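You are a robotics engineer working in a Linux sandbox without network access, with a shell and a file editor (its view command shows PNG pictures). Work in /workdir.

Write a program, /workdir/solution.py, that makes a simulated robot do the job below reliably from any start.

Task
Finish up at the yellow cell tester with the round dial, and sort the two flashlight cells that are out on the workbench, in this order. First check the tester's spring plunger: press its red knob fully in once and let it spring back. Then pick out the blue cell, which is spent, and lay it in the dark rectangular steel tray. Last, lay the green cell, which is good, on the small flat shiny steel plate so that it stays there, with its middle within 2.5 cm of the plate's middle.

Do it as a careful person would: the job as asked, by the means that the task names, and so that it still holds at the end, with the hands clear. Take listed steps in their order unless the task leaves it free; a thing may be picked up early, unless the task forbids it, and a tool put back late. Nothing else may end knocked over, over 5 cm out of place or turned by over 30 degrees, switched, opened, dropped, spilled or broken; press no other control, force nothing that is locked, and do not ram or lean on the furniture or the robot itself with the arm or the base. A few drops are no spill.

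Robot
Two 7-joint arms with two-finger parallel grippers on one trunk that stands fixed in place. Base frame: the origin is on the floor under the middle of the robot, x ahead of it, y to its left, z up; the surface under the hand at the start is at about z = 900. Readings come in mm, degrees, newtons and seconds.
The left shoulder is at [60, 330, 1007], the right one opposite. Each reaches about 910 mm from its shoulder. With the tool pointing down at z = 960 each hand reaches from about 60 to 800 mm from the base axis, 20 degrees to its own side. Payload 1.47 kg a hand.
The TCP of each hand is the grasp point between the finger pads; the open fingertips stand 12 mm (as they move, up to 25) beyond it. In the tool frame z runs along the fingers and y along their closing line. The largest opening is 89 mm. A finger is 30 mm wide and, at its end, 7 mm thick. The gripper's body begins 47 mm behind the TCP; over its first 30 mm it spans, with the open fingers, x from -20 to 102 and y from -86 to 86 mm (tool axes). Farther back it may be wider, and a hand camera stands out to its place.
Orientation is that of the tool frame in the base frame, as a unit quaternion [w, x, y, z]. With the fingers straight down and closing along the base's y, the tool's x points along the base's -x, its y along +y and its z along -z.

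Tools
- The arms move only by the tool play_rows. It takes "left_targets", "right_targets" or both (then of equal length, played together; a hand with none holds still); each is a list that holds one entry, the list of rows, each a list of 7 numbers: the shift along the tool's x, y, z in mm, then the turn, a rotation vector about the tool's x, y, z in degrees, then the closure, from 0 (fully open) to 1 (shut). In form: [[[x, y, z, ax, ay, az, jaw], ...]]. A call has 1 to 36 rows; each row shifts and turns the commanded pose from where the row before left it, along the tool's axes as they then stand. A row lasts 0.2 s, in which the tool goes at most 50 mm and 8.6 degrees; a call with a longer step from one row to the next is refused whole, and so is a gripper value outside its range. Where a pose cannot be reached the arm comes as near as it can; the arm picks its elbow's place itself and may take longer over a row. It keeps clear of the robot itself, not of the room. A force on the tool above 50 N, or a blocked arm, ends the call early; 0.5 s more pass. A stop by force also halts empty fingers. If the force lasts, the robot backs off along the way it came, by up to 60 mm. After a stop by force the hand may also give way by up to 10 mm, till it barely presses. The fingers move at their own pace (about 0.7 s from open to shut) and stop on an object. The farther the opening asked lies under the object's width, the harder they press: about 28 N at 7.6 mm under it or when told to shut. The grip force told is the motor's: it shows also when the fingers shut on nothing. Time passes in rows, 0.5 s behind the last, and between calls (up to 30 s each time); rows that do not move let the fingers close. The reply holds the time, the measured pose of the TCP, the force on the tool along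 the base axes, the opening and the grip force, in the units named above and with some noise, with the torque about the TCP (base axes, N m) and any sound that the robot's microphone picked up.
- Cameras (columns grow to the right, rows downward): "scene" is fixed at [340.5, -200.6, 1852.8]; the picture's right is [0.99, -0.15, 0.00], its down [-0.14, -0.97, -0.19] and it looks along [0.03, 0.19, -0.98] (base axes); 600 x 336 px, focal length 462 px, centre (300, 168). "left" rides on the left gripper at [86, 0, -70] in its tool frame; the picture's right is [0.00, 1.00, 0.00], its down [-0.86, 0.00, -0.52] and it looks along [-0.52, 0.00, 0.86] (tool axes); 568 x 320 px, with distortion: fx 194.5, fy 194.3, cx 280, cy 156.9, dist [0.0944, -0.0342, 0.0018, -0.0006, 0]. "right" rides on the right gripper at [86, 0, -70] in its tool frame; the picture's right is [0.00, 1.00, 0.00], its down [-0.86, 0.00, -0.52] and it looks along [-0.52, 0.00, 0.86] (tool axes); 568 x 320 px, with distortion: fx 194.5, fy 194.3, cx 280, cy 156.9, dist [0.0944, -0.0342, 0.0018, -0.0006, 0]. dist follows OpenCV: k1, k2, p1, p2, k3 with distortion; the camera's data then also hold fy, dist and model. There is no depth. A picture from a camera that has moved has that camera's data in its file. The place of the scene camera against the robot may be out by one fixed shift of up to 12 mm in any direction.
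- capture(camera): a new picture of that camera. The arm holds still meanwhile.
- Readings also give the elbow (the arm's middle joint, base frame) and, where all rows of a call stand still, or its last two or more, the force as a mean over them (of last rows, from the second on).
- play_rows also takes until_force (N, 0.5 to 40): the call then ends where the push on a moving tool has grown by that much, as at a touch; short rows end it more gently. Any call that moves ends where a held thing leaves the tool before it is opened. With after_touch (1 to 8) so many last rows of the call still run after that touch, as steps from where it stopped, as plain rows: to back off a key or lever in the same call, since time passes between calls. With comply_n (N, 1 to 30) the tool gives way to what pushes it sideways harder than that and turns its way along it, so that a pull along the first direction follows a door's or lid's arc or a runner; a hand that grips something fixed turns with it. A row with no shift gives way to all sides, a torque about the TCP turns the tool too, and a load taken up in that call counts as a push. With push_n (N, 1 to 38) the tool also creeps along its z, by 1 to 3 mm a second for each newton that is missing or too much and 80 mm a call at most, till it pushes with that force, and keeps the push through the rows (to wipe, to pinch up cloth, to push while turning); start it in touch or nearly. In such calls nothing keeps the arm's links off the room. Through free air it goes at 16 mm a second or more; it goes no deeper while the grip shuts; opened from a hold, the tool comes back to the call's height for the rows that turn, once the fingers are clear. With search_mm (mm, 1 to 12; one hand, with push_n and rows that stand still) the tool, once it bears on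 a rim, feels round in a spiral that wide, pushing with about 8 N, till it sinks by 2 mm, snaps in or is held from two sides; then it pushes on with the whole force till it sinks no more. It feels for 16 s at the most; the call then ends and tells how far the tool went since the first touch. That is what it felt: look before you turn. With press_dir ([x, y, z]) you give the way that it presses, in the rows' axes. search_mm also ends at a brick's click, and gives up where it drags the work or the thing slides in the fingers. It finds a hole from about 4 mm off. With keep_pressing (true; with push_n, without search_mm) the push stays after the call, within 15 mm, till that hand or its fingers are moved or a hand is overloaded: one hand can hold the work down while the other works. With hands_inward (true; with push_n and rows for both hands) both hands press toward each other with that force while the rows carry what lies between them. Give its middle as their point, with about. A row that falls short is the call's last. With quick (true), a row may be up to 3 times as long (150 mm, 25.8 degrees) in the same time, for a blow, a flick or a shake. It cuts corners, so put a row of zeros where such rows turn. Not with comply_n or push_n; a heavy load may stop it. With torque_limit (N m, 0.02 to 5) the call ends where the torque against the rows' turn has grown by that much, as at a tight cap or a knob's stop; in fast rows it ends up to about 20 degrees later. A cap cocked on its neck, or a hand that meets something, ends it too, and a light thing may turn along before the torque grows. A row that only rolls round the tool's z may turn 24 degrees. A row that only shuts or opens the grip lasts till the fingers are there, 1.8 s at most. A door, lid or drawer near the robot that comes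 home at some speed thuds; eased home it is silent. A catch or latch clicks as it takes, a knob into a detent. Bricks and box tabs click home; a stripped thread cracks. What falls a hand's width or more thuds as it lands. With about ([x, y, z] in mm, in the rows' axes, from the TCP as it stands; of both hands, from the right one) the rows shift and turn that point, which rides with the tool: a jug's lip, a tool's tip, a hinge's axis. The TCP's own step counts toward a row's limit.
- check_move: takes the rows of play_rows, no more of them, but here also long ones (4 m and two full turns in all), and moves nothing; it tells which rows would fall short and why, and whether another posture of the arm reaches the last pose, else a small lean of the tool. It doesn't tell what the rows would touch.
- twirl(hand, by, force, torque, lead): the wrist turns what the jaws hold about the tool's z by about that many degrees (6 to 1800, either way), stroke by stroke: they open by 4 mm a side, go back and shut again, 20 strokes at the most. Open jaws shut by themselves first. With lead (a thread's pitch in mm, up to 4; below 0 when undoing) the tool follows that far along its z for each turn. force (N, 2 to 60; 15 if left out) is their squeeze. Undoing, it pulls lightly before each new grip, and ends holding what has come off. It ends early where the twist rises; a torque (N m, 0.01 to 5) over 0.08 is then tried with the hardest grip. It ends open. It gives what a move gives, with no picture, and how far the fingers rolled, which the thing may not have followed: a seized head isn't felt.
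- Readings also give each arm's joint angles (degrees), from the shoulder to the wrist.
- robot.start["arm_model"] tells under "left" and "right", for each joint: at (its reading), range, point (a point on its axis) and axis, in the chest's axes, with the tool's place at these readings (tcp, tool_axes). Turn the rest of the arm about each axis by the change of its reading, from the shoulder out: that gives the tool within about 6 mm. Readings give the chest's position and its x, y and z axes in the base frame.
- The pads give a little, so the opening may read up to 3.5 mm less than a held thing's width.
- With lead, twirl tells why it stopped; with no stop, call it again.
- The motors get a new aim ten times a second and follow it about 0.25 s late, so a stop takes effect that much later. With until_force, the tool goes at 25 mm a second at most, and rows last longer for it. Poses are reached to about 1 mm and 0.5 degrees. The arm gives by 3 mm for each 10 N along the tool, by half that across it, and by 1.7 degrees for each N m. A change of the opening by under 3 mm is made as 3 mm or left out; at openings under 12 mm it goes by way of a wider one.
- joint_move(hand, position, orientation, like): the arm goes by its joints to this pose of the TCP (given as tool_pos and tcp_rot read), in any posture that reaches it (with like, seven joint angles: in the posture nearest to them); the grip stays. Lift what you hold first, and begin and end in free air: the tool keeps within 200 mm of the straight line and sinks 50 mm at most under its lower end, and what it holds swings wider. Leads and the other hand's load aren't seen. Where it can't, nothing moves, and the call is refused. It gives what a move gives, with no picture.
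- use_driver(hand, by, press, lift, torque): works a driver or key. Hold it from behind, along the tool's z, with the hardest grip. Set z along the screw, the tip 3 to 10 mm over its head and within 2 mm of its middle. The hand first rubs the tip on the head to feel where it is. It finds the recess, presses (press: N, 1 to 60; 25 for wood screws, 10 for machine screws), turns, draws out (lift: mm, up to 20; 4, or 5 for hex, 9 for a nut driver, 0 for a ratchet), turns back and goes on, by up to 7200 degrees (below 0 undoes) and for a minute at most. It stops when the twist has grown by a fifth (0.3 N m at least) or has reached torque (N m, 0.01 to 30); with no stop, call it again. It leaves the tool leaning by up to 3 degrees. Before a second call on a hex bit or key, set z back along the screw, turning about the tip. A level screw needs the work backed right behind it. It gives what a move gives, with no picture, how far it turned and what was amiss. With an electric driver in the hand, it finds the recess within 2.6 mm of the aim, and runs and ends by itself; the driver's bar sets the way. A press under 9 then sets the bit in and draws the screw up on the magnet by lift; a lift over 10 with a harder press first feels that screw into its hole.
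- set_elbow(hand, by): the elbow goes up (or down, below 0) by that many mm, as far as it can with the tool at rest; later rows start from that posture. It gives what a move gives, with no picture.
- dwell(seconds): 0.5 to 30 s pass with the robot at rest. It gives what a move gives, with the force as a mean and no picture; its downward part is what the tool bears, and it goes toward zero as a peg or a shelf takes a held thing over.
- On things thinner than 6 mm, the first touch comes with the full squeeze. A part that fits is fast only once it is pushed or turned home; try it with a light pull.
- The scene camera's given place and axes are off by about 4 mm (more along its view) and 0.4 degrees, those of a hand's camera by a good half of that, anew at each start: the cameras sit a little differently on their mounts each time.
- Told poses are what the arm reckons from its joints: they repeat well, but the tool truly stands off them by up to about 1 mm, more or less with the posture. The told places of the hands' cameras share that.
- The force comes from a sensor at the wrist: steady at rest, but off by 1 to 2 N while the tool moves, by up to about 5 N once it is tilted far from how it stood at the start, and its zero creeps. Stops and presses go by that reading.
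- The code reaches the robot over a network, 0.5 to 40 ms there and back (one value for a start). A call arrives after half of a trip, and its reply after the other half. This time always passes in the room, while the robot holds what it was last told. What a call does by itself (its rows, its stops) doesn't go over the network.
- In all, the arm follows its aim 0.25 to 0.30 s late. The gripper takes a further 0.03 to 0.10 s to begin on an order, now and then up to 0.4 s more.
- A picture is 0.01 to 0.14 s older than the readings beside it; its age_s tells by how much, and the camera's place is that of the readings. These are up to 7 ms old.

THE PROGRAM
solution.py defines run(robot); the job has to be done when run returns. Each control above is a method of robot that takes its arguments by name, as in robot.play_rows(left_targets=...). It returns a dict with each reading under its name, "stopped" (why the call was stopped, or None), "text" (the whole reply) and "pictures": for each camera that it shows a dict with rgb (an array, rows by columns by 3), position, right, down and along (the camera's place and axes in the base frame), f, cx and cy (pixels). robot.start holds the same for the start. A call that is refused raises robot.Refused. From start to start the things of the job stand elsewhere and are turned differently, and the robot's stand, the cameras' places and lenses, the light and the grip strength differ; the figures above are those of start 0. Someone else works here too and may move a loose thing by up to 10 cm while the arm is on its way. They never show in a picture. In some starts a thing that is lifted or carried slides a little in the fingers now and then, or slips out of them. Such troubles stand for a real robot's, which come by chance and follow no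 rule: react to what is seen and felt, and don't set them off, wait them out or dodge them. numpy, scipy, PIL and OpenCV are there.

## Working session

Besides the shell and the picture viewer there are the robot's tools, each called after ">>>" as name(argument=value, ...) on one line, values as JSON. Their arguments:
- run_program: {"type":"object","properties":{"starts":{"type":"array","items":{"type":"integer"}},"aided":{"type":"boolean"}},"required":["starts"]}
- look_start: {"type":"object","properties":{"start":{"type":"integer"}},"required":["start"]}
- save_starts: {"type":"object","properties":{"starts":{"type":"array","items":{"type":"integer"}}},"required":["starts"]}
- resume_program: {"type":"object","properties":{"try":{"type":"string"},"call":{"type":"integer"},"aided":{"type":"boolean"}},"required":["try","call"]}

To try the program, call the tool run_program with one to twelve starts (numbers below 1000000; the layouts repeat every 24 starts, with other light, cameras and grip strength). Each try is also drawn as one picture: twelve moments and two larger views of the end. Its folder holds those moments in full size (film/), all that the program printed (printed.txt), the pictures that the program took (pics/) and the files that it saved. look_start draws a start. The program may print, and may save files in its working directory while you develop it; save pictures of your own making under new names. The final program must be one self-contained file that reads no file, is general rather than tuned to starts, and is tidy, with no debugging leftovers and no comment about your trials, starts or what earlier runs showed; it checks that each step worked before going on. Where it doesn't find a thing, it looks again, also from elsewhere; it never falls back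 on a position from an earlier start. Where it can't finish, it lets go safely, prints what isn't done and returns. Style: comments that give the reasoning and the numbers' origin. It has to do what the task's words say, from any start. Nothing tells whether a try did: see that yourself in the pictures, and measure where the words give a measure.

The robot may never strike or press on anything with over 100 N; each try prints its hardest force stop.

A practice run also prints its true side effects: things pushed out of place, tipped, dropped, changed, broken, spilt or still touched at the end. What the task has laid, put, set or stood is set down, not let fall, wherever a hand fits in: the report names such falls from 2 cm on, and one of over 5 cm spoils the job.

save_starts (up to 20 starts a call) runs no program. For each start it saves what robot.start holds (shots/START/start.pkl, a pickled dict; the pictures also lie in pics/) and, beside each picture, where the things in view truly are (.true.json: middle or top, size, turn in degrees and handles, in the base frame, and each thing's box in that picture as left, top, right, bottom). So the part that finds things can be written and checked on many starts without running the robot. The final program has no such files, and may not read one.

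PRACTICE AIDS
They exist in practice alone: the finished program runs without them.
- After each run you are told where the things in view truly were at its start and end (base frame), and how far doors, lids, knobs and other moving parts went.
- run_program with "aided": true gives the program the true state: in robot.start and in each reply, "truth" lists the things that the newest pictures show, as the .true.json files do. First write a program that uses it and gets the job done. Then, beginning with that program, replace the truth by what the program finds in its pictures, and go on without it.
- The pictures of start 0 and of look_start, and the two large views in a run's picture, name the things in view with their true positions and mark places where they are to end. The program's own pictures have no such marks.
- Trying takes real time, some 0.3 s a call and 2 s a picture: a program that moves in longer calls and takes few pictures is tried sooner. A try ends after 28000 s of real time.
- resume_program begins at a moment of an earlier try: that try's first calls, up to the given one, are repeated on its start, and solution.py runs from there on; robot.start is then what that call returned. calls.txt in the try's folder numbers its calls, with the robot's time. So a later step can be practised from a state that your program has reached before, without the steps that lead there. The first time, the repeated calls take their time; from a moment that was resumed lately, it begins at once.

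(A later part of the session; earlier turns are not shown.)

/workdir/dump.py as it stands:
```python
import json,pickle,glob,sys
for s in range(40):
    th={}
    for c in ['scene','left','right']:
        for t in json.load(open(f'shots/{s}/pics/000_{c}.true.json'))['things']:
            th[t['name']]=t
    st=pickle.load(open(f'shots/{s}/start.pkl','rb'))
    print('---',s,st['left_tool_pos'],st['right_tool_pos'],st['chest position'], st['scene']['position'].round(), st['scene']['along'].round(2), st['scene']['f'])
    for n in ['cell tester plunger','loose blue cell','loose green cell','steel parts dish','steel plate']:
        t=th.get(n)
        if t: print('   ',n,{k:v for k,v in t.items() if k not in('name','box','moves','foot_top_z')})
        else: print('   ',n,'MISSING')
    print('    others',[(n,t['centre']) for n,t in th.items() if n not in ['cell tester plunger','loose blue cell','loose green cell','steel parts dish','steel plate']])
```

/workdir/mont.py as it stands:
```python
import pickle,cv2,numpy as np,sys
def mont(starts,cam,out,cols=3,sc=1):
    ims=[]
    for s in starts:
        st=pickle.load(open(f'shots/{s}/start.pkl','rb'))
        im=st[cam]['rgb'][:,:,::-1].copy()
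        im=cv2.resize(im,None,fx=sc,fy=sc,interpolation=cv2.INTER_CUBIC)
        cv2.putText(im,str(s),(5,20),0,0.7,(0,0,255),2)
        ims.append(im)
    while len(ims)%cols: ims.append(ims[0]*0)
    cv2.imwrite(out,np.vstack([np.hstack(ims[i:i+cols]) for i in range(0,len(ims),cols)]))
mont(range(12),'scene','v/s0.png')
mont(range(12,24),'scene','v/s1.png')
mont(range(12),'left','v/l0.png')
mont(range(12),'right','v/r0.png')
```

```bash
cd /workdir; sed -i "s/st\['scene'\]/st['pictures']['scene']/g" dump.py; sed -i "s/st\[cam\]/st['pictures'][cam]/" mont.py; python3 mont.py; python3 dump.py | head -170 | cut -c1-420
```

```text
--- 0 [379.1, 98.3, 1115.6] [344.1, -187.7, 1158.2] [0.0, 0.1, 1007.0] [ 340. -201. 1853.] [ 0.03  0.19 -0.98] 461.6
    cell tester plunger {'centre': [580.0, -127.0, 920.0], 'handles': [[580.0, -145.0, 920.0]], 'axis': [0.0, 1.0, 0.0], 'now': -0.0, 'shut_open': [0.0, 12.0]}
    loose blue cell {'centre': [572.0, -60.0, 928.0], 'size': [50.0, 24.0, 24.0], 'yaw': -180.0, 'tilt': 0}
    loose green cell {'centre': [475.0, 14.0, 912.0], 'size': [50.0, 24.0, 24.0], 'yaw': 90.0, 'tilt': 0}
    steel parts dish {'centre': [413.0, -216.0, 915.0], 'size': [140.0, 200.0, 30.0], 'yaw': 69.0, 'tilt': 0}
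    steel plate {'centre': [354.0, 155.0, 906.0], 'size': [120.0, 60.0, 12.0], 'yaw': 21.0, 'tilt': 0}
    others [('dry wheel bearing', [400.0, -400.0, 909.0]), ('thirteen millimetre wrench', [280.0, -400.0, 902.0]), ('work light switch', [421.0, 429.0, 933.0]), ('hub lug nut', [700.0, 31.0, 917.0]), ('idler arm bushing', [640.0, -400.0, 928.0]), ('work light', [380.0, 500.0, 933.0])]
--- 1 [390.5, 30.4, 1093.7] [329.4, -212.5, 1210.8] [0.1, 0.1, 1006.9] [ 441. -467. 2148.] [-0.07  0.33 -0.94] 461.6
    cell tester plunger {'centre': [580.0, -177.0, 920.0], 'handles': [[580.0, -195.0, 920.0]], 'axis': [0.0, 1.0, 0.0], 'now': -0.0, 'shut_open': [0.0, 12.0]}
    loose blue cell {'centre': [572.0, -110.0, 928.0], 'size': [50.0, 24.0, 24.0], 'yaw': -180.0, 'tilt': 0}
    loose green cell {'centre': [486.0, 9.0, 912.0], 'size': [50.0, 24.0, 24.0], 'yaw': 90.0, 'tilt': 0}
    steel parts dish {'centre': [392.0, -199.0, 915.0], 'size': [140.0, 200.0, 30.0], 'yaw': 158.0, 'tilt': 0}
    steel plate {'centre': [306.0, 73.0, 906.0], 'size': [120.0, 60.0, 12.0], 'yaw': -165.0, 'tilt': 0}
    others [('hub lug nut', [668.0, 30.0, 917.0]), ('work light switch', [421.0, 379.0, 933.0]), ('thirteen millimetre wrench', [280.0, -450.0, 902.0]), ('dry wheel bearing', [400.0, -450.0, 909.0]), ('work light', [380.0, 450.0, 933.0])]
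--- 2 [357.7, 159.6, 1133.9] [337.0, -199.5, 1135.9] [-0.0, 0.0, 1006.9] [ 278.  278. 1809.] [ 0.1  -0.36 -0.93] 369.4
    cell tester plunger {'centre': [580.0, -77.0, 920.0], 'handles': [[580.0, -95.0, 920.0]], 'axis': [0.0, 1.0, 0.0], 'now': -0.0, 'shut_open': [0.0, 12.0]}
    loose blue cell {'centre': [572.0, -10.0, 928.0], 'size': [50.0, 24.0, 24.0], 'yaw': -180.0, 'tilt': 0}
    loose green cell {'centre': [551.0, 133.0, 912.0], 'size': [50.0, 24.0, 24.0], 'yaw': 90.0, 'tilt': 0}
    steel parts dish {'centre': [388.0, -123.0, 915.0], 'size': [140.0, 200.0, 30.0], 'yaw': 128.0, 'tilt': 0}
    steel plate {'centre': [491.0, 234.0, 906.0], 'size': [120.0, 60.0, 12.0], 'yaw': 85.0, 'tilt': 0}
    others [('dry wheel bearing', [400.0, -350.0, 909.0]), ('thirteen millimetre wrench', [280.0, -350.0, 902.0]), ('work light switch', [421.0, 479.0, 933.0]), ('idler arm bushing', [640.0, -350.0, 928.0]), ('door remote door button', [309.0, -543.0, 926.0]), ('door remote', [320.0, -540.0, 910.0]), ('hub lug nut', [700.0, 84.0, 917.0]), ('idler arm', [655.0, -389.0, 915.0]), ('work light', [380.0, 550.0, 933.0])]
--- 3 [391.2, 19.2, 1135.9] [296.2, -256.1, 1197.3] [0.1, -0.0, 1007.0] [ 462. -244. 1828.] [-0.14  0.17 -0.98] 303.8
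    cell tester plunger {'centre': [580.0, -177.0, 920.0], 'handles': [[580.0, -195.0, 920.0]], 'axis': [0.0, 1.0, 0.0], 'now': -0.0, 'shut_open': [0.0, 12.0]}
    loose blue cell {'centre': [572.0, -110.0, 928.0], 'size': [50.0, 24.0, 24.0], 'yaw': -180.0, 'tilt': 0}
    loose green cell {'centre': [481.0, 19.0, 912.0], 'size': [50.0, 24.0, 24.0], 'yaw': 90.0, 'tilt': 0}
    steel parts dish {'centre': [325.0, -170.0, 915.0], 'size': [140.0, 200.0, 30.0], 'yaw': 123.0, 'tilt': 0}
    steel plate {'centre': [313.0, 28.0, 906.0], 'size': [120.0, 60.0, 12.0], 'yaw': 171.0, 'tilt': 0}
    others [('thirteen millimetre wrench', [280.0, -451.0, 902.0]), ('dry wheel bearing', [400.0, -450.0, 909.0]), ('hub lug nut', [734.0, 30.0, 917.0]), ('work light switch', [421.0, 379.0, 933.0])]
--- 4 [371.4, 124.9, 1146.1] [312.8, -235.3, 1222.0] [-0.0, 0.1, 1007.1] [ 515.    8. 1871.] [-0.03 -0.12 -0.99] 314.9
    cell tester plunger {'centre': [630.0, -127.0, 920.0], 'handles': [[630.0, -145.0, 920.0]], 'axis': [0.0, 1.0, 0.0], 'now': -0.0, 'shut_open': [0.0, 12.0]}
    loose blue cell {'centre': [622.0, -60.0, 928.0], 'size': [50.0, 24.0, 24.0], 'yaw': -180.0, 'tilt': 0}
    loose green cell {'centre': [498.0, -17.0, 912.0], 'size': [50.0, 24.0, 24.0], 'yaw': 90.0, 'tilt': 0}
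    steel parts dish {'centre': [427.0, -164.0, 915.0], 'size': [140.0, 200.0, 30.0], 'yaw': 97.0, 'tilt': 0}
    steel plate {'centre': [493.0, 212.0, 906.0], 'size': [120.0, 60.0, 12.0], 'yaw': 49.0, 'tilt': 0}
    others [('thirteen millimetre wrench', [330.0, -401.0, 902.0]), ('dry wheel bearing', [450.0, -400.0, 909.0]), ('work light switch', [471.0, 429.0, 933.0]), ('work light', [430.0, 500.0, 933.0])]
--- 5 [370.0, 127.6, 1207.3] [324.6, -219.0, 1223.6] [-0.0, 0.1, 1006.9] [ 516.   20. 1843.] [-0.12 -0.07 -0.99] 316.2
    cell tester plunger {'centre': [580.0, -127.0, 920.0], 'handles': [[580.0, -145.0, 920.0]], 'axis': [0.0, 1.0, 0.0], 'now': -0.0, 'shut_open': [0.0, 12.0]}
    loose blue cell {'centre': [572.0, -60.0, 928.0], 'size': [50.0, 24.0, 24.0], 'yaw': -180.0, 'tilt': 0}
    loose green cell {'centre': [440.0, 129.0, 912.0], 'size': [50.0, 24.0, 24.0], 'yaw': 90.0, 'tilt': 0}
    steel parts dish {'centre': [346.0, -133.0, 915.0], 'size': [140.0, 200.0, 30.0], 'yaw': -138.0, 'tilt': 0}
    steel plate {'centre': [521.0, 144.0, 906.0], 'size': [120.0, 60.0, 12.0], 'yaw': -98.0, 'tilt': 0}
    others [('thirteen millimetre wrench', [280.0, -400.0, 902.0]), ('dry wheel bearing', [400.0, -400.0, 909.0]), ('hub lug nut', [632.0, 80.0, 917.0]), ('work light switch', [421.0, 429.0, 933.0])]
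--- 6 [350.5, 174.7, 1139.4] [375.5, -111.8, 1201.6] [0.1, 0.1, 1007.0] [ 609. -196. 1797.] [-0.16  0.31 -0.94] 366.8
    cell tester plunger {'centre': [680.0, -27.0, 920.0], 'handles': [[680.0, -45.0, 920.0]], 'axis': [0.0, 1.0, 0.0], 'now': -0.0, 'shut_open': [0.0, 12.0]}
    loose blue cell {'centre': [672.0, 40.0, 928.0], 'size': [50.0, 24.0, 24.0], 'yaw': -180.0, 'tilt': 0}
    loose green cell {'centre': [525.0, 216.0, 912.0], 'size': [50.0, 24.0, 24.0], 'yaw': 90.0, 'tilt': 0}
    steel parts dish {'centre': [417.0, -79.0, 915.0], 'size': [140.0, 200.0, 30.0], 'yaw': -59.0, 'tilt': 0}
    steel plate {'centre': [418.0, 213.0, 906.0], 'size': [120.0, 60.0, 12.0], 'yaw': 101.0, 'tilt': 0}
    others [('thirteen millimetre wrench', [380.0, -301.0, 902.0]), ('dry wheel bearing', [500.0, -300.0, 909.0]), ('work light switch', [521.0, 529.0, 933.0])]
--- 7 [386.3, 66.4, 1162.0] [337.7, -198.2, 1178.9] [-0.1, 0.1, 1007.0] [ 145.  -10. 1830.] [ 0.26 -0.04 -0.96] 354.5
    cell tester plunger {'centre': [580.0, -127.0, 920.0], 'handles': [[580.0, -145.0, 920.0]], 'axis': [0.0, 1.0, 0.0], 'now': -0.0, 'shut_open': [0.0, 12.0]}
    loose blue cell {'centre': [572.0, -60.0, 928.0], 'size': [50.0, 24.0, 24.0], 'yaw': -180.0, 'tilt': 0}
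    loose green cell {'centre': [438.0, -17.0, 912.0], 'size': [50.0, 24.0, 24.0], 'yaw': 90.0, 'tilt': 0}
    steel parts dish {'centre': [325.0, -213.0, 915.0], 'size': [140.0, 200.0, 30.0], 'yaw': 81.0, 'tilt': 0}
    steel plate {'centre': [348.0, 130.0, 906.0], 'size': [120.0, 60.0, 12.0], 'yaw': 71.0, 'tilt': 0}
    others [('dry wheel bearing', [400.0, -400.0, 909.0]), ('thirteen millimetre wrench', [280.0, -400.0, 902.0]), ('hub lug nut', [635.0, 80.0, 917.0]), ('work light switch', [421.0, 429.0, 933.0]), ('bench cabinet right first drawer', [393.0, -240.0, 743.0]), ('idler arm bushing', [640.0, -400.0, 928.0])]
--- 8 [362.8, 147.0, 1183.5] [352.0, -170.5, 1198.4] [0.0, -0.1, 1007.0] [ 581.  312. 1812.] [-0.19 -0.33 -0.93] 420.3
    cell tester plunger {'centre': [630.0, -77.0, 920.0], 'handles': [[630.0, -95.0, 920.0]], 'axis': [0.0, 1.0, 0.0], 'now': -0.0, 'shut_open': [0.0, 12.0]}
    loose blue cell {'centre': [622.0, -10.0, 928.0], 'size': [50.0, 24.0, 24.0], 'yaw': -180.0, 'tilt': 0}
    loose green cell {'centre': [597.0, 168.0, 912.0], 'size': [50.0, 24.0, 24.0], 'yaw': 90.0, 'tilt': 0}
    steel parts dish {'centre': [483.0, -127.0, 915.0], 'size': [140.0, 200.0, 30.0], 'yaw': 101.0, 'tilt': 0}
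    steel plate {'centre': [456.0, 268.0, 906.0], 'size': [120.0, 60.0, 12.0], 'yaw': -106.0, 'tilt': 0}
    others [('thirteen millimetre wrench', [330.0, -350.0, 902.0]), ('dry wheel bearing', [450.0, -350.0, 909.0]), ('hub lug nut', [694.0, 130.0, 917.0]), ('work light switch', [471.0, 479.0, 933.0])]
--- 9 [359.0, 156.9, 1183.0] [364.6, -141.4, 1150.2] [0.1, -0.0, 1007.0] [ 132.   30. 1791.] [ 0.28 -0.08 -0.96] 330.0
    cell tester plunger {'centre': [580.0, -27.0, 920.0], 'handles': [[580.0, -45.0, 920.0]], 'axis': [0.0, 1.0, 0.0], 'now': -0.0, 'shut_open': [0.0, 12.0]}
    loose blue cell {'centre': [572.0, 40.0, 928.0], 'size': [50.0, 24.0, 24.0], 'yaw': -180.0, 'tilt': 0}
    loose green cell {'centre': [524.0, 105.0, 912.0], 'size': [50.0, 24.0, 24.0], 'yaw': 90.0, 'tilt': 0}
    steel parts dish {'centre': [443.0, -85.0, 915.0], 'size': [140.0, 200.0, 30.0], 'yaw': -105.0, 'tilt': 0}
    steel plate {'centre': [334.0, 101.0, 906.0], 'size': [120.0, 60.0, 12.0], 'yaw': 138.0, 'tilt': 0}
    others [('dry wheel bearing', [400.0, -300.0, 909.0]), ('thirteen millimetre wrench', [280.0, -300.0, 902.0]), ('idler arm bushing', [640.0, -300.0, 928.0]), ('bench cabinet right first drawer', [393.0, -140.0, 743.0]), ('idler arm', [654.0, -339.0, 915.0]), ('door remote door button', [309.0, -493.0, 926.0]), ('door remote', [320.0, -490.0, 910.0]), ('hub lug nut', [700.0, 109.0, 917.0])]
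--- 10 [364.6, 144.6, 1117.1] [347.5, -180.2, 1150.2] [-0.0, 0.1, 1007.0] [ 231.  -11. 1882.] [ 0.09 -0.03 -1.  ] 298.5
    cell tester plunger {'centre': [580.0, -77.0, 920.0], 'handles': [[580.0, -95.0, 920.0]], 'axis': [0.0, 1.0, 0.0], 'now': -0.0, 'shut_open': [0.0, 12.0]}
    loose blue cell {'centre': [572.0, -10.0, 928.0], 'size': [50.0, 24.0, 24.0], 'yaw': -180.0, 'tilt': 0}
    loose green cell {'centre': [443.0, 24.0, 912.0], 'size': [50.0, 24.0, 24.0], 'yaw': 90.0, 'tilt': 0}
    steel parts dish {'centre': [279.0, -67.0, 915.0], 'size': [140.0, 200.0, 30.0], 'yaw': -2.0, 'tilt': 0}
    steel plate {'centre': [503.0, 203.0, 906.0], 'size': [120.0, 60.0, 12.0], 'yaw': 30.0, 'tilt': 0}
    others [('dry wheel bearing', [400.0, -350.0, 909.0]), ('thirteen millimetre wrench', [280.0, -350.0, 902.0]), ('work light switch', [421.0, 479.0, 933.0]), ('hub lug nut', [700.0, 101.0, 917.0]), ('idler arm bushing', [640.0, -350.0, 928.0]), ('door remote door button', [309.0, -543.0, 926.0]), ('door remote', [320.0, -540.0, 910.0]), ('idler arm', [655.0, -389.0, 915.0]), ('work light', [380.0, 550.0, 933.0])]
--- 11 [389.1, 47.4, 1093.9] [325.0, -218.6, 1134.8] [-0.0, 0.0, 1007.0] [ 660.   65. 1840.] [-0.35 -0.19 -0.92] 436.9
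    cell tester plunger {'centre': [630.0, -177.0, 920.0], 'handles': [[630.0, -195.0, 920.0]], 'axis': [0.0, 1.0, 0.0], 'now': -0.0, 'shut_open': [0.0, 12.0]}
    loose blue cell {'centre': [622.0, -110.0, 928.0], 'size': [50.0, 24.0, 24.0], 'yaw': -180.0, 'tilt': 0}
    loose green cell {'centre': [552.0, -1.0, 912.0], 'size': [50.0, 24.0, 24.0], 'yaw': 90.0, 'tilt': 0}
    steel parts dish {'centre': [355.0, -226.0, 915.0], 'size': [140.0, 200.0, 30.0], 'yaw': 77.0, 'tilt': 0}
    steel plate {'centre': [403.0, 162.0, 906.0], 'size': [120.0, 60.0, 12.0], 'yaw': 43.0, 'tilt': 0}
    others [('thirteen millimetre wrench', [330.0, -450.0, 902.0]), ('dry wheel bearing', [450.0, -450.0, 909.0]), ('work light switch', [471.0, 379.0, 933.0]), ('hub lug nut', [750.0, -40.0, 917.0]), ('bench cabinet right first drawer', [443.0, -290.0, 743.0]), ('work light', [430.0, 450.0, 933.0])]
--- 12 [373.1, 119.2, 1206.6] [356.0, -162.9, 1162.7] [0.0, -0.2, 1006.9] [ 679. -169. 1829.] [-0.17  0.18 -0.97] 358.8
    cell tester plunger {'centre': [730.0, -76.0, 920.0], 'handles': [[730.0, -95.0, 920.0]], 'axis': [0.0, 1.0, 0.0], 'now': -0.0, 'shut_open': [0.0, 12.0]}
    loose blue cell {'centre': [722.0, -10.0, 928.0], 'size': [50.0, 24.0, 24.0], 'yaw': -180.0, 'tilt': 0}
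    loose green cell {'centre': [680.0, 177.0, 912.0], 'size': [50.0, 24.0, 24.0], 'yaw': 90.0, 'tilt': 0}
    steel parts dish {'centre': [537.0, -50.0, 915.0], 'size': [140.0, 200.0, 30.0], 'yaw': 76.0, 'tilt': 0}
    steel plate {'centre': [417.0, 193.0, 906.0], 'size': [120.0, 60.0, 12.0], 'yaw': 177.0, 'tilt': 0}
    others [('thirteen millimetre wrench', [430.0, -350.0, 902.0]), ('dry wheel bearing', [550.0, -350.0, 909.0])]
--- 13 [381.8, 89.4, 1179.2] [350.6, -174.2, 1188.5] [-0.1, 0.1, 1007.1] [ 793.  101. 2114.] [-0.35 -0.17 -0.92] 461.6
    cell tester plunger {'centre': [630.0, -77.0, 920.0], 'handles': [[630.0, -95.0, 920.0]], 'axis': [0.0, 1.0, 0.0], 'now': -0.0, 'shut_open': [0.0, 12.0]}
    loose blue cell {'centre': [622.0, -10.0, 928.0], 'size': [50.0, 24.0, 24.0], 'yaw': -180.0, 'tilt': 0}
    loose green cell {'centre': [490.0, 93.0, 912.0], 'size': [50.0, 24.0, 24.0], 'yaw': 90.0, 'tilt': 0}
    steel parts dish {'centre': [357.0, -136.0, 915.0], 'size': [140.0, 200.0, 30.0], 'yaw': 78.0, 'tilt': 0}
    steel plate {'centre': [330.0, 134.0, 906.0], 'size': [120.0, 60.0, 12.0], 'yaw': 3.0, 'tilt': 0}
    others [('thirteen millimetre wrench', [330.0, -350.0, 902.0]), ('dry wheel bearing', [450.0, -350.0, 909.0]), ('hub lug nut', [693.0, 130.0, 917.0])]
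--- 14 [390.4, 30.8, 1093.5] [319.5, -226.5, 1179.9] [-0.1, 0.1, 1006.9] [ 335.   58. 1818.] [ 0.01 -0.25 -0.97] 445.4
    cell tester plunger {'centre': [580.0, -177.0, 920.0], 'handles': [[580.0, -195.0, 920.0]], 'axis': [0.0, 1.0, 0.0], 'now': -0.0, 'shut_open': [0.0, 12.0]}
    loose blue cell {'centre': [572.0, -110.0, 928.0], 'size': [50.0, 24.0, 24.0], 'yaw': -180.0, 'tilt': 0}
    loose green cell {'centre': [514.0, 77.0, 912.0], 'size': [50.0, 24.0, 24.0], 'yaw': 90.0, 'tilt': 0}
    steel parts dish {'centre': [462.0, -278.0, 915.0], 'size': [140.0, 200.0, 30.0], 'yaw': -1.0, 'tilt': 0}
    steel plate {'centre': [334.0, -58.0, 906.0], 'size': [120.0, 60.0, 12.0], 'yaw': 20.0, 'tilt': 0}
    others [('thirteen millimetre wrench', [280.0, -450.0, 902.0]), ('hub lug nut', [700.0, -9.0, 917.0]), ('dry wheel bearing', [400.0, -450.0, 909.0]), ('work light switch', [421.0, 379.0, 933.0]), ('work light', [380.0, 450.0, 933.0])]
--- 15 [368.0, 133.3, 1114.4] [339.3, -195.9, 1145.1] [0.0, -0.1, 1006.9] [ 536.  -93. 1816.] [-0.21  0.11 -0.97] 325.4
    cell tester plunger {'centre': [580.0, -77.0, 920.0], 'handles': [[580.0, -95.0, 920.0]], 'axis': [0.0, 1.0, 0.0], 'now': -0.0, 'shut_open': [0.0, 12.0]}
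    loose blue cell {'centre': [572.0, -10.0, 928.0], 'size': [50.0, 24.0, 24.0], 'yaw': -180.0, 'tilt': 0}
    loose green cell {'centre': [527.0, 172.0, 912.0], 'size': [50.0, 24.0, 24.0], 'yaw': 90.0, 'tilt': 0}
    steel parts dish {'centre': [407.0, -123.0, 915.0], 'size': [140.0, 200.0, 30.0], 'yaw': -126.0, 'tilt': 0}
    steel plate {'centre': [396.0, 215.0, 906.0], 'size': [120.0, 60.0, 12.0], 'yaw': 163.0, 'tilt': 0}
    others [('dry wheel bearing', [400.0, -350.0, 909.0]), ('thirteen millimetre wrench', [280.0, -350.0, 902.0]), ('hub lug nut', [700.0, 66.0, 917.0]), ('work light switch', [421.0, 479.0, 933.0]), ('idler arm bushing', [640.0, -350.0, 928.0]), ('door remote door button', [309.0, -543.0, 926.0]), ('door remote', [320.0, -540.0, 910.0]), ('idler arm', [655.0, -389.0, 915.0])]
--- 16 [382.4, 83.7, 1153.3] [386.0, -254.9, 1124.7] [0.1, 0.2, 1007.0] [ 535. -296. 1797.] [-0.22  0.28 -0.93] 327.3
    cell tester plunger {'centre': [580.0, -127.0, 920.0], 'handles': [[580.0, -145.0, 920.0]], 'axis': [0.0, 1.0, 0.0], 'now': -0.0, 'shut_open': [0.0, 12.0]}
    loose blue cell {'centre': [572.0, -60.0, 928.0], 'size': [50.0, 24.0, 24.0], 'yaw': -180.0, 'tilt': 0}
    loose green cell {'centre': [496.0, -4.0, 912.0], 'size': [50.0, 24.0, 24.0], 'yaw': 90.0, 'tilt': 0}
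    steel parts dish {'centre': [420.0, -219.0, 915.0], 'size': [140.0, 200.0, 30.0], 'yaw': -21.0, 'tilt': 0}
    steel plate {'centre': [390.0, 133.0, 906.0], 'size': [120.0, 60.0, 12.0], 'yaw': 67.0, 'tilt': 0}
    others [('dry wheel bearing', [400.0, -400.0, 909.0]), ('thirteen millimetre wrench', [280.0, -401.0, 902.0]), ('idler arm bushing', [640.0, -400.0, 928.0]), ('idler arm', [654.0, -439.0, 915.0]), ('door remote door button', [308.0, -593.0, 926.0]), ('door remote', [320.0, -590.0, 910.0]), ('work light switch', [421.0, 429.0, 933.0]), ('hub lug nut', [736.0, 80.0, 917.0]), ('blue shop rag', [615.0, -569.0, 912.0]
--- 17 [377.2, 108.0, 1208.5] [342.4, -189.6, 1139.4] [0.1, 0.0, 1007.0] [ 571. -159. 1844.] [-0.2   0.12 -0.97] 325.4
    cell tester plunger {'centre': [630.0, -127.0, 920.0], 'handles': [[630.0, -145.0, 920.0]], 'axis': [0.0, 1.0, 0.0], 'now': -0.0, 'shut_open': [0.0, 12.0]}
    loose blue cell {'centre': [622.0, -60.0, 928.0], 'size': [50.0, 24.0, 24.0], 'yaw': -180.0, 'tilt': 0}
    loose green cell {'centre': [581.0, 49.0, 912.0], 'size': [50.0, 24.0, 24.0], 'yaw': 90.0, 'tilt': 0}
    steel parts dish {'centre': [383.0, -141.0, 915.0], 'size': [140.0, 200.0, 30.0], 'yaw': -160.0, 'tilt': 0}
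    steel plate {'centre': [450.0, 174.0, 906.0], 'size': [120.0, 60.0, 12.0], 'yaw': 48.0, 'tilt': 0}
    others [('thirteen millimetre wrench', [330.0, -400.0, 902.0]), ('dry wheel bearing', [450.0, -400.0, 909.0]), ('bench cabinet right first drawer', [443.0, -240.0, 743.0]), ('work light switch', [471.0, 429.0, 933.0])]
--- 18 [366.6, 139.1, 1122.8] [343.2, -189.4, 1192.5] [0.1, -0.1, 1006.9] [ 699.  -70. 2114.] [-0.32  0.02 -0.95] 461.6
    cell tester plunger {'centre': [580.0, -77.0, 920.0], 'handles': [[580.0, -95.0, 920.0]], 'axis': [0.0, 1.0, 0.0], 'now': -0.0, 'shut_open': [0.0, 12.0]}
    loose blue cell {'centre': [572.0, -10.0, 928.0], 'size': [50.0, 24.0, 24.0], 'yaw': -180.0, 'tilt': 0}
    loose green cell {'centre': [461.0, 117.0, 912.0], 'size': [50.0, 24.0, 24.0], 'yaw': 90.0, 'tilt': 0}
    steel parts dish {'centre': [356.0, -142.0, 915.0], 'size': [140.0, 200.0, 30.0], 'yaw': -101.0, 'tilt': 0}
    steel plate {'centre': [361.0, 81.0, 906.0], 'size': [120.0, 60.0, 12.0], 'yaw': -84.0, 'tilt': 0}
    others [('dry wheel bearing', [400.0, -350.0, 909.0]), ('thirteen millimetre wrench', [280.0, -350.0, 902.0]), ('work light switch', [421.0, 479.0, 933.0]), ('hub lug nut', [700.0, 61.0, 917.0]), ('idler arm bushing', [640.0, -350.0, 928.0]), ('door remote door button', [309.0, -543.0, 926.0]), ('work light', [380.0, 550.0, 933.0])]
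--- 19 [375.8, 109.7, 1208.2] [343.9, -187.8, 1171.6] [0.2, 0.0, 1007.0] [ 479.   36. 1826.] [-0.11 -0.16 -0.98] 461.6
    cell tester plunger {'centre': [580.0, -127.0, 920.0], 'handles': [[580.0, -145.0, 920.0]], 'axis': [0.0, 1.0, 0.0], 'now': -0.0, 'shut_open': [0.0, 12.0]}
    loose blue cell {'centre': [572.0, -60.0, 928.0], 'size': [50.0, 24.0, 24.0], 'yaw': -180.0, 'tilt': 0}
    loose green cell {'centre': [446.0, 115.0, 912.0], 'size': [50.0, 24.0, 24.0], 'yaw': 90.0, 'tilt': 0}
    steel parts dish {'centre': [455.0, -209.0, 915.0], 'size': [140.0, 200.0, 30.0], 'yaw': -47.0, 'tilt': 0}
    steel plate {'centre': [404.0, 6.0, 906.0], 'size': [120.0, 60.0, 12.0], 'yaw': 130.0, 'tilt': 0}
    others [('dry wheel bearing', [400.0, -400.0, 909.0]), ('thirteen millimetre wrench', [280.0, -400.0, 902.0]), ('work light switch', [421.0, 429.0, 933.0]), ('idler arm bushing', [640.0, -400.0, 928.0]), ('hub lug nut', [700.0, 26.0, 917.0])]
--- 20 [370.2, 128.3, 1170.7] [328.8, -212.8, 1125.1] [-0.1, -0.2, 1006.9] [ 243.   -6. 1876.] [ 0.11 -0.02 -0.99] 329.9
    cell tester plunger {'centre': [580.0, -127.0, 920.0], 'handles': [[580.0, -145.0, 920.0]], 'axis': [0.0, 1.0, 0.0], 'now': -0.0, 'shut_open': [0.0, 12.0]}
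    loose blue cell {'centre': [572.0, -60.0, 928.0], 'size': [50.0, 24.0, 24.0], 'yaw': -180.0, 'tilt': 0}
    loose green cell {'centre': [466.0, 76.0, 912.0], 'size': [50.0, 24.0, 24.0], 'yaw': 90.0, 'tilt': 0}
    steel parts dish {'centre': [298.0, -131.0, 915.0], 'size': [140.0, 200.0, 30.0], 'yaw': -19.0, 'tilt': 0}
    steel plate {'centre': [314.0, 160.0, 906.0], 'size': [120.0, 60.0, 12.0], 'yaw': 158.0, 'tilt': 0}
    others [('thirteen millimetre wrench', [280.0, -400.0, 902.0]), ('dry wheel bearing', [400.0, -400.0, 909.0]), ('work light switch', [421.0, 429.0, 933.0]), ('idler arm bushing', [640.0, -400.0, 928.0]), ('hub lug nut', [700.0, 43.0, 917.0]), ('door remote door button', [309.0, -593.0, 926.0]), ('door remote', [320.0, -590.0, 910.0]), ('work light', [380.0, 500.0, 933.0]), ('idler arm', [655.0, -439.0, 915.0])]
--- 21 [318.6, 33.4, 1168.6] [368.4, -351.6, 1215.2] [0.1, -0.0, 1006.8] [ 308.  -82. 1838.] [ 0.12 -0.05 -0.99] 340.7
    cell tester plunger {'centre': [580.0, -177.0, 920.0], 'handles': [[580.0, -195.0, 920.0]], 'axis': [0.0, 1.0, 0.0], 'now': -0.0, 'shut_open': [0.0, 12.0]}
    loose blue cell {'centre': [572.0, -110.0, 928.0], 'size': [50.0, 24.0, 24.0], 'yaw': -180.0, 'tilt': 0}
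    loose green cell {'centre': [497.0, 26.0, 912.0], 'size': [50.0, 24.0, 24.0], 'yaw': 90.0, 'tilt': 0}
    steel parts dish {'centre': [524.0, -271.0, 915.0], 'size': [140.0, 200.0, 30.0], 'yaw': -91.0, 'tilt': 0}
    steel plate {'centre': [384.0, -80.0, 906.0], 'size': [120.0, 60.0, 12.0], 'yaw': -104.0, 'tilt': 0}
    others [('dry wheel bearing', [400.0, -450.0, 909.0]), ('thirteen millimetre wrench', [280.0, -450.0, 902.0]), ('idler arm bushing', [640.0, -450.0, 928.0]), ('door remote door button', [309.0, -643.0, 926.0]), ('door remote', [320.0, -640.0, 910.0]), ('work light switch', [421.0, 379.0, 933.0]), ('idler arm', [655.0, -489.0, 915.0])]
--- 22 [318.1, 37.1, 1141.2] [392.7, -389.3, 1204.3] [0.2, 0.1, 1007.0] [ 591. -183. 1770.] [-0.3   0.07 -0.95] 379.4
    cell tester plunger {'centre': [580.0, -177.0, 920.0], 'handles': [[580.0, -195.0, 920.0]], 'axis': [0.0, 1.0, 0.0], 'now': -0.0, 'shut_open': [0.0, 12.0]}
    loose blue cell {'centre': [572.0, -110.0, 928.0], 'size': [50.0, 24.0, 24.0], 'yaw': -180.0, 'tilt': 0}
    loose green cell {'centre': [501.0, 42.0, 912.0], 'size': [50.0, 24.0, 24.0], 'yaw': 90.0, 'tilt': 0}
    steel parts dish {'centre': [357.0, -248.0, 915.0], 'size': [140.0, 200.0, 30.0], 'yaw': -82.0, 'tilt': 0}
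    steel plate {'centre': [388.0, -100.0, 906.0], 'size': [120.0, 60.0, 12.0], 'yaw': 171.0, 'tilt': 0}
    others [('dry wheel bearing', [400.0, -450.0, 909.0]), ('thirteen millimetre wrench', [280.0, -450.0, 902.0]), ('idler arm bushing', [640.0, -450.0, 928.0]), ('door remote door button', [309.0, -643.0, 926.0]), ('door remote', [320.0, -640.0, 910.0]), ('idler arm', [655.0, -489.0, 915.0]), ('work light switch', [421.0, 379.0, 933.0]), ('blue shop rag', [615.0, -618.0, 912.0]), ('hub lug nut', [700.0, -2.0, 917.0]
--- 23 [416.5, 202.4, 1159.1] [346.9, -181.3, 1142.1] [0.0, -0.1, 1007.1] [ 580.  -19. 1866.] [-0.13  0.06 -0.99] 389.9
    cell tester plunger {'centre': [630.0, -77.0, 920.0], 'handles': [[630.0, -95.0, 920.0]], 'axis': [0.0, 1.0, 0.0], 'now': -0.0, 'shut_open': [0.0, 12.0]}
    loose blue cell {'centre': [622.0, -10.0, 928.0], 'size': [50.0, 24.0, 24.0], 'yaw': -180.0, 'tilt': 0}
    loose green cell {'centre': [470.0, 178.0, 912.0], 'size': [50.0, 24.0, 24.0], 'yaw': 90.0, 'tilt': 0}
    steel parts dish {'centre': [380.0, -89.0, 915.0], 'size': [140.0, 200.0, 30.0], 'yaw': 7.0, 'tilt': 0}
    steel plate {'centre': [566.0, 272.0, 906.0], 'size': [120.0, 60.0, 12.0], 'yaw': 54.0, 'tilt': 0}
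    others [('thirteen millimetre wrench', [330.0, -350.0, 902.0]), ('dry wheel bearing', [450.0, -350.0, 909.0]), ('work light switch', [471.0, 479.0, 933.0]), ('bench cabinet right first drawer', [443.0, -190.0, 743.0]), ('work light', [430.0, 550.0, 933.0]), ('door remote door button', [359.0, -543.0, 926.0]), ('door remote', [370.0, -540.0, 910.0]), ('hub lug nut', [750.0, 68.0, 917.0]), ('idler arm bushing', [69
--- 24 [388.4, 50.7, 1093.7] [319.7, -225.8, 1204.9] [0.0, 0.0, 1007.0] [ 289. -172. 1855.] [ 0.06  0.12 -0.99] 461.6
    cell tester plunger {'centre': [580.0, -127.0, 920.0], 'handles': [[580.0, -145.0, 920.0]], 'axis': [0.0, 1.0, 0.0], 'now': -0.0, 'shut_open': [0.0, 12.0]}Traceback (most recent call last):
  File "/workdir/dump.py", line 8, in <module>
    print('---',s,st['left_tool_pos'],st['right_tool_pos'],st['chest position'], st['pictures']['scene']['position'].round(), st['pictures']['scene']['along'].round(2), st['pictures']['scene']['f'])
    ~~~~~^^^^^^^^^^^^^^^^^^^^^^^^^^^^^^^^^^^^^^^^^^^^^^^^^^^^^^^^^^^^^^^^^^^^^^^^^^^^^^^^^^^^^^^^^^^^^^^^^^^^^^^^^^^^^^^^^^^^^^^^^^^^^^^^^^^^^^^^^^^^^^^^^^^^^^^^^^^^^^^^^^^^^^^^^^^^^^^^^^^^^^^^^^^^^
BrokenPipeError: [Errno 32] Broken pipe
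```

View /workdir/v/s0.png

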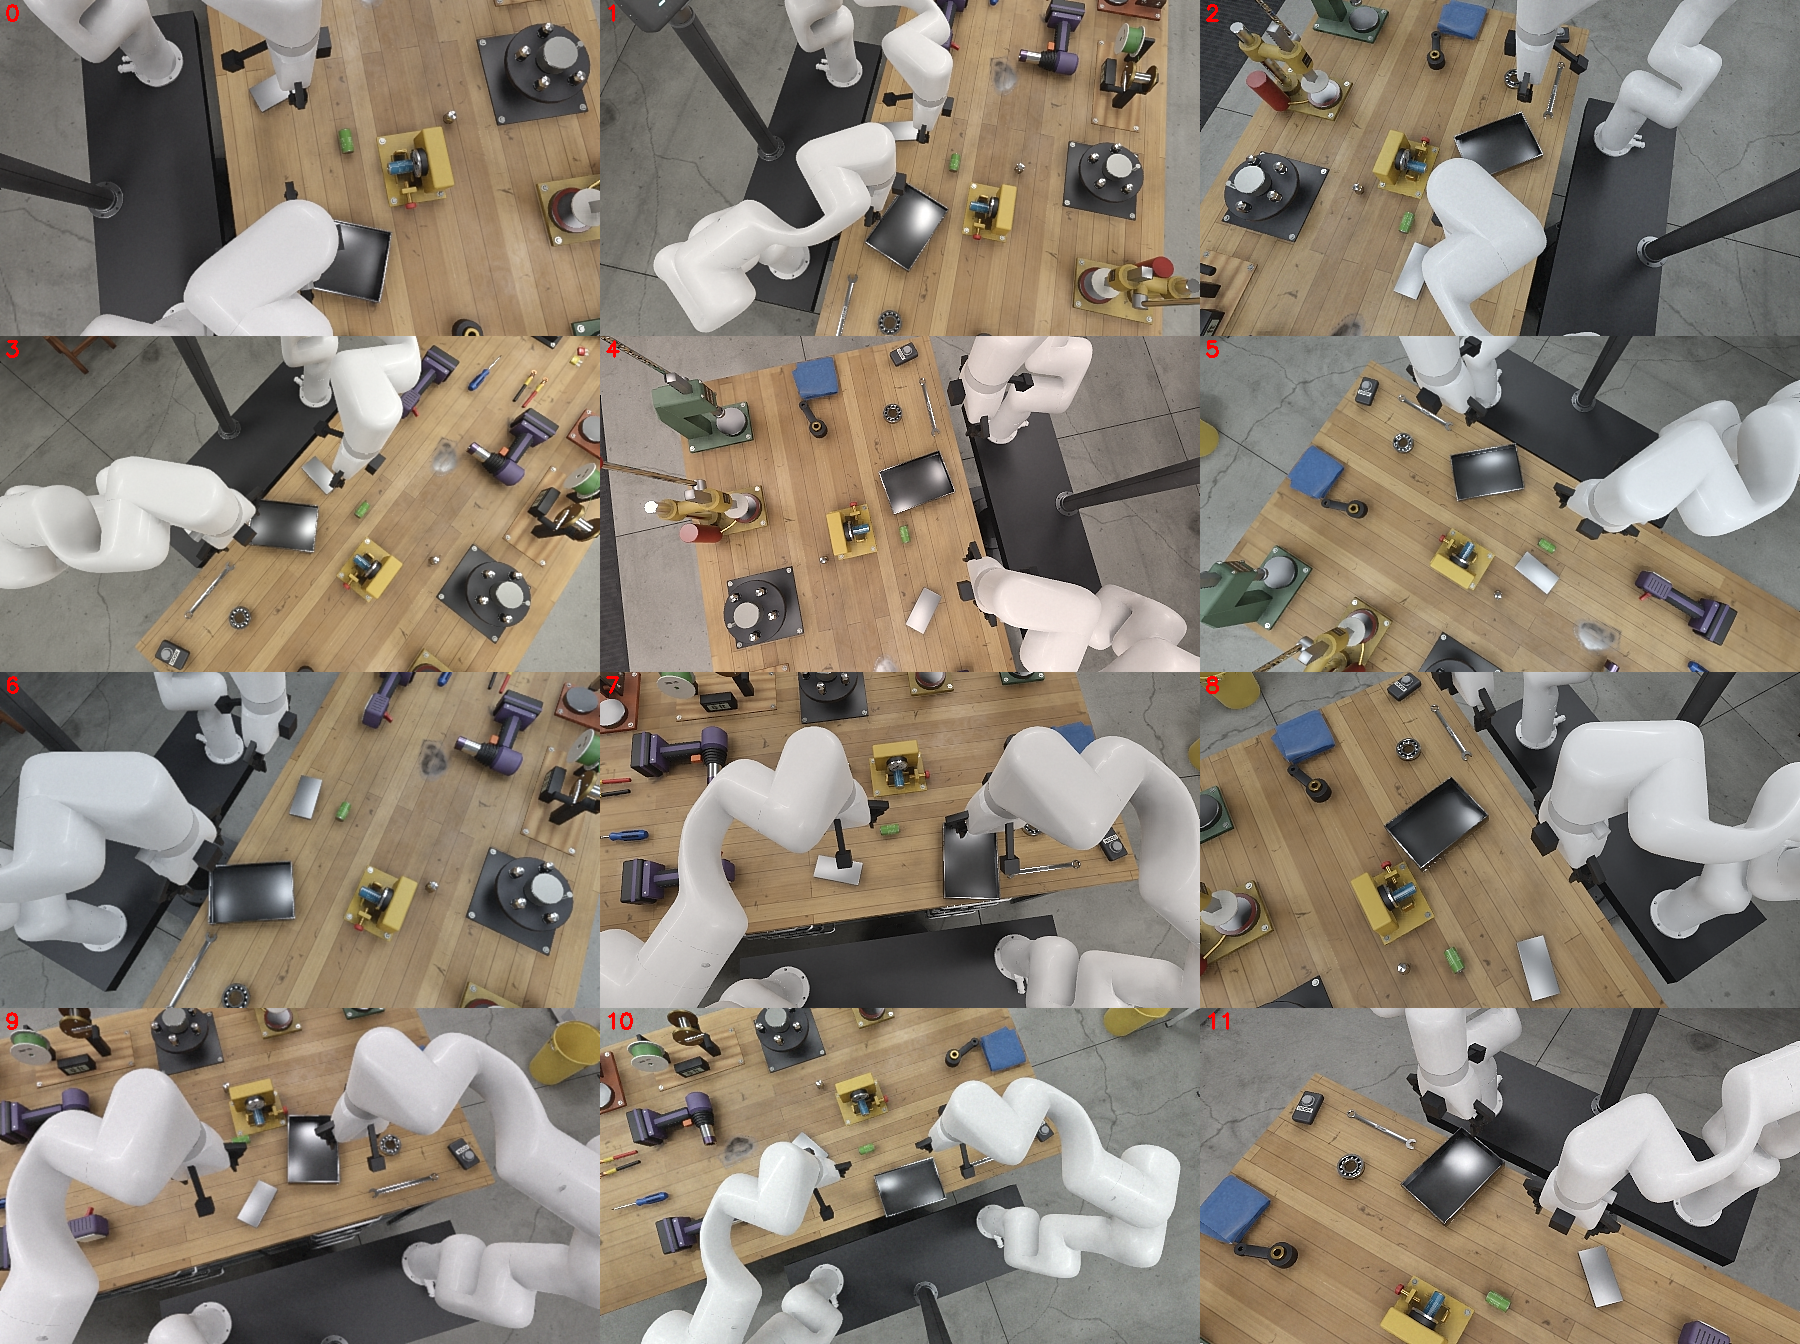

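View /workdir/v/s1.png

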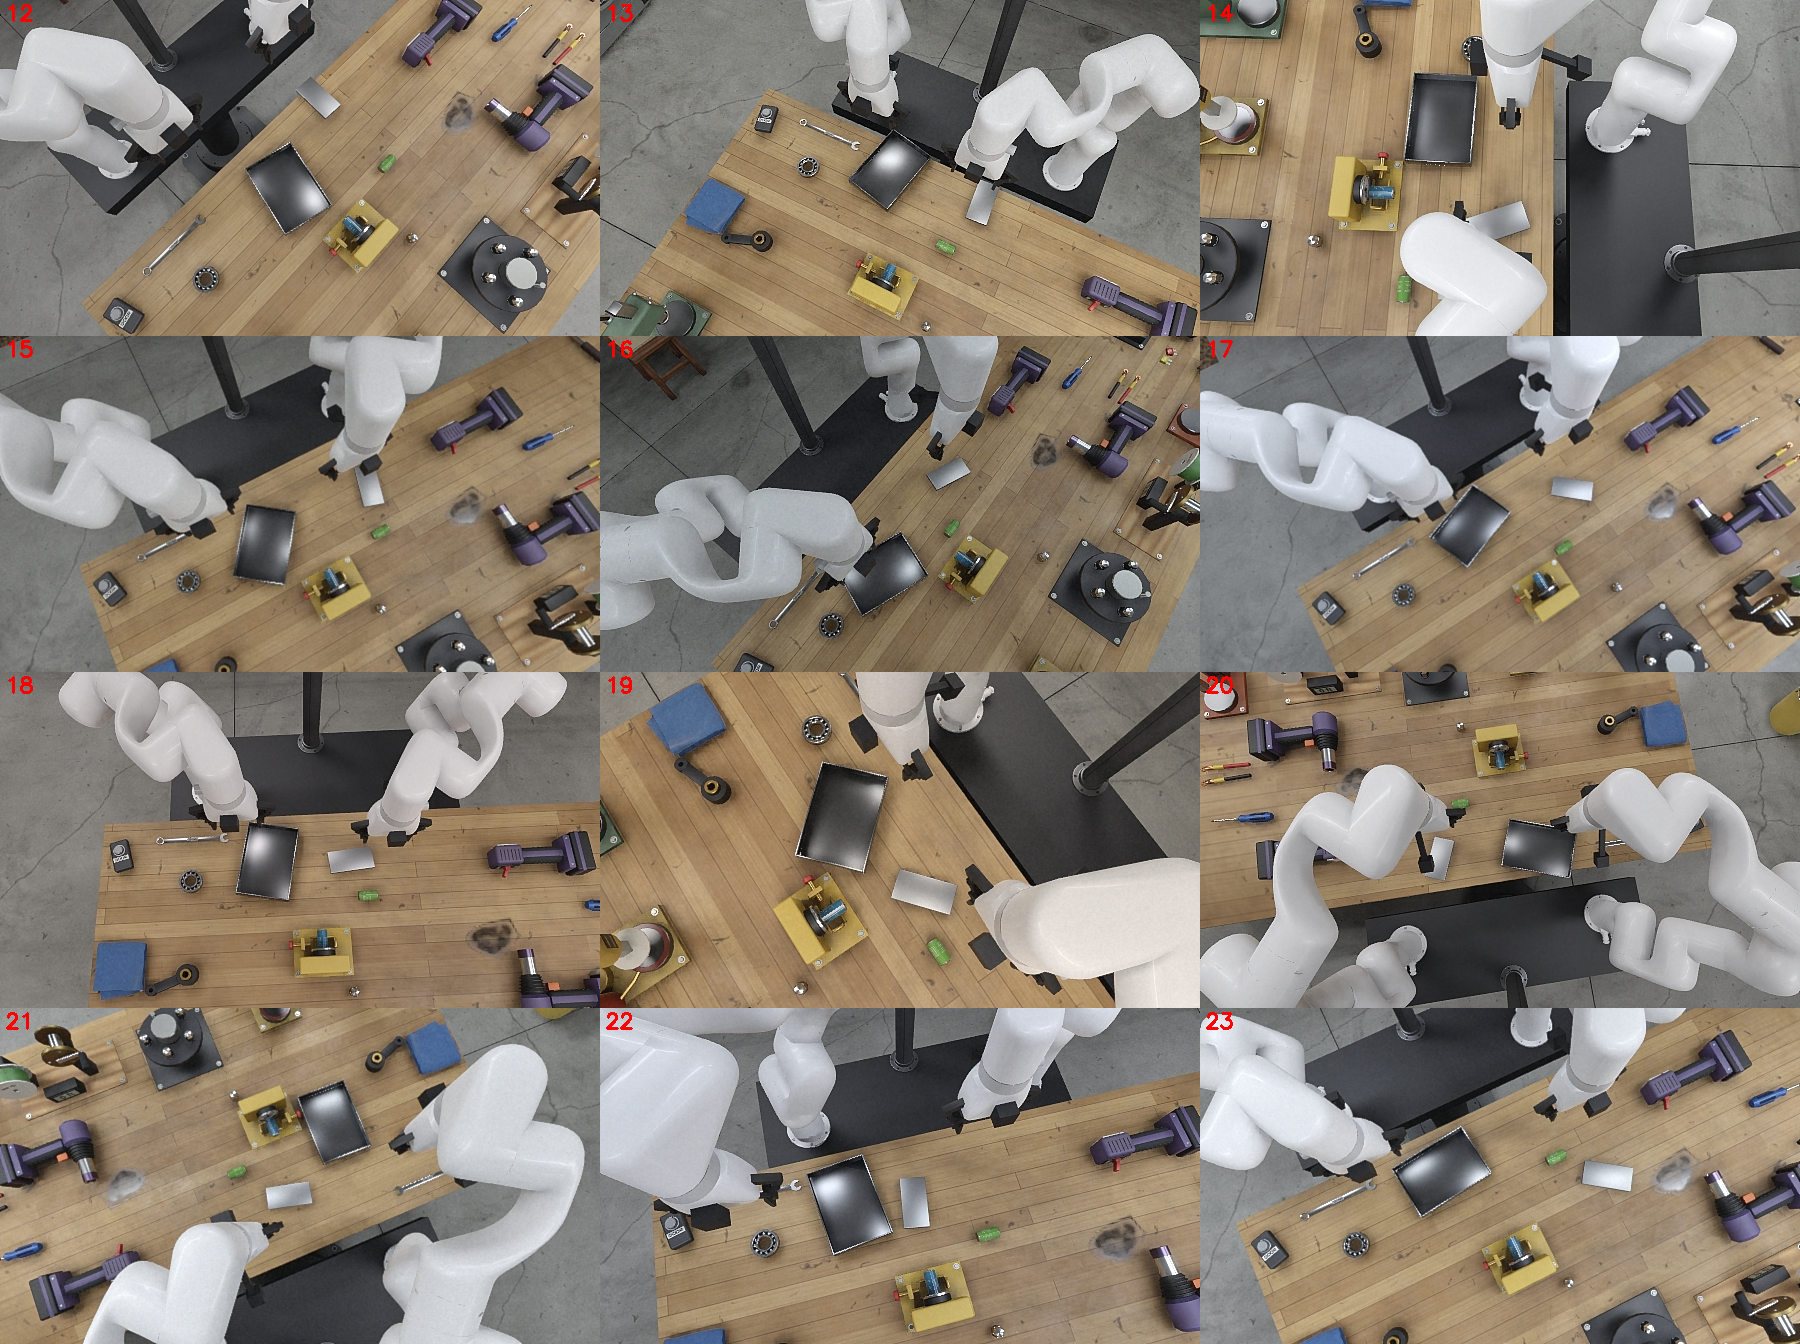

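```bash
cd /workdir; cat > lib.py <<'E'
import numpy as np, cv2, pickle
from scipy.spatial.transform import Rotation as Rot
def quat2R(q): return Rot.from_quat([q[1],q[2],q[3],q[0]]).as_matrix()
def down(yaw=0,pitch=0,roll=0):
    """yaw about base z; pitch>0: fingers lean forward(+x)"""
    R0=np.array([[-1,0,0],[0,1,0],[0,0,-1.]])
    return Rot.from_euler('z',yaw,degrees=True).as_matrix()@Rot.from_euler('x',roll,degrees=True).as_matrix()@Rot.from_euler('y',-pitch,degrees=True).as_matrix()@R0
class Arm:
    def __init__(s,robot,side):
        s.r=robot; s.side=side; s.last=robot.start
        s.p=np.array(robot.start[side+'_tool_pos'],float); s.R=quat2R(robot.start[side+'_tcp_rot']); s.jaw=0
    def sync(s,rep):
        s.last=rep; s.p=np.array(rep[s.side+'_tool_pos'],float); s.R=quat2R(rep[s.side+'_tcp_rot'])
    def rows(s,p,R=None,jaw=None,step=40,astep=8):
        R=s.R if R is None else R
        jaw=s.jaw if jaw is None else jaw
        p=np.array(p,float)
        rv=Rot.from_matrix(s.R.T@R).as_rotvec()
        n=max(1,int(np.ceil(max(np.linalg.norm(p-s.p)/step,np.degrees(np.linalg.norm(rv))/astep))))
        rows=[];Rc=s.R
        for i in range(n):
            rows.append([*(Rc.T@(p-s.p)/n),*np.degrees(rv/n),jaw])
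            Rc=Rc@Rot.from_rotvec(rv/n).as_matrix()
        return [[float(x) for x in r] for r in rows]
    def go(s,p,R=None,jaw=None,step=40,astep=8,**kw):
        rows=s.rows(p,R,jaw,step,astep)
        if jaw is not None: s.jaw=jaw
        for i in range(0,len(rows),36):
            rep=s.r.play_rows(**{s.side+'_targets':[rows[i:i+36]]},**kw)
            if rep['stopped']: break
        s.sync(rep)
        print('go',s.side,np.round(p,1),'->',s.p,rep['stopped'],rep[s.side+'_force'],rep[s.side+'_gripper_width'],rep['time_s'])
        return rep
E
cat > body.py <<'E'
def run(robot):
    T={t['name']:t for t in robot.start['truth']} if isinstance(robot.start['truth'],list) else robot.start['truth']
    print(T)
    A=Arm(robot,'right'); L=Arm(robot,'left')
    L.go([330,330,1180],down(0))
    b=np.array(T['loose blue cell']['centre'])
    pics=[]
    for p,R in [(b+[-40,0,150],down(0)),(b+[-40,0,90],down(0)),(b+[-80,0,60],down(0,20)),(b+[0,-60,120],down(0)),(b+[0,-100,110],down(90)),(b+[0,-120,60],down(90)),(b+[0,-120,120],down(0)),(b+[30,0,150],down(0,-30))]:
        rep=A.go(p,R)
        print(rep.keys(), list(rep['pictures'].keys()))
        c=robot.capture(camera='right')
        pics.append(c['pictures']['right'])
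    print(rep['text'])
    print(c['text'])
    pickle.dump(pics,open('pics.pkl','wb'))
E
cat lib.py body.py > solution.py
```

```text
(no output)
```

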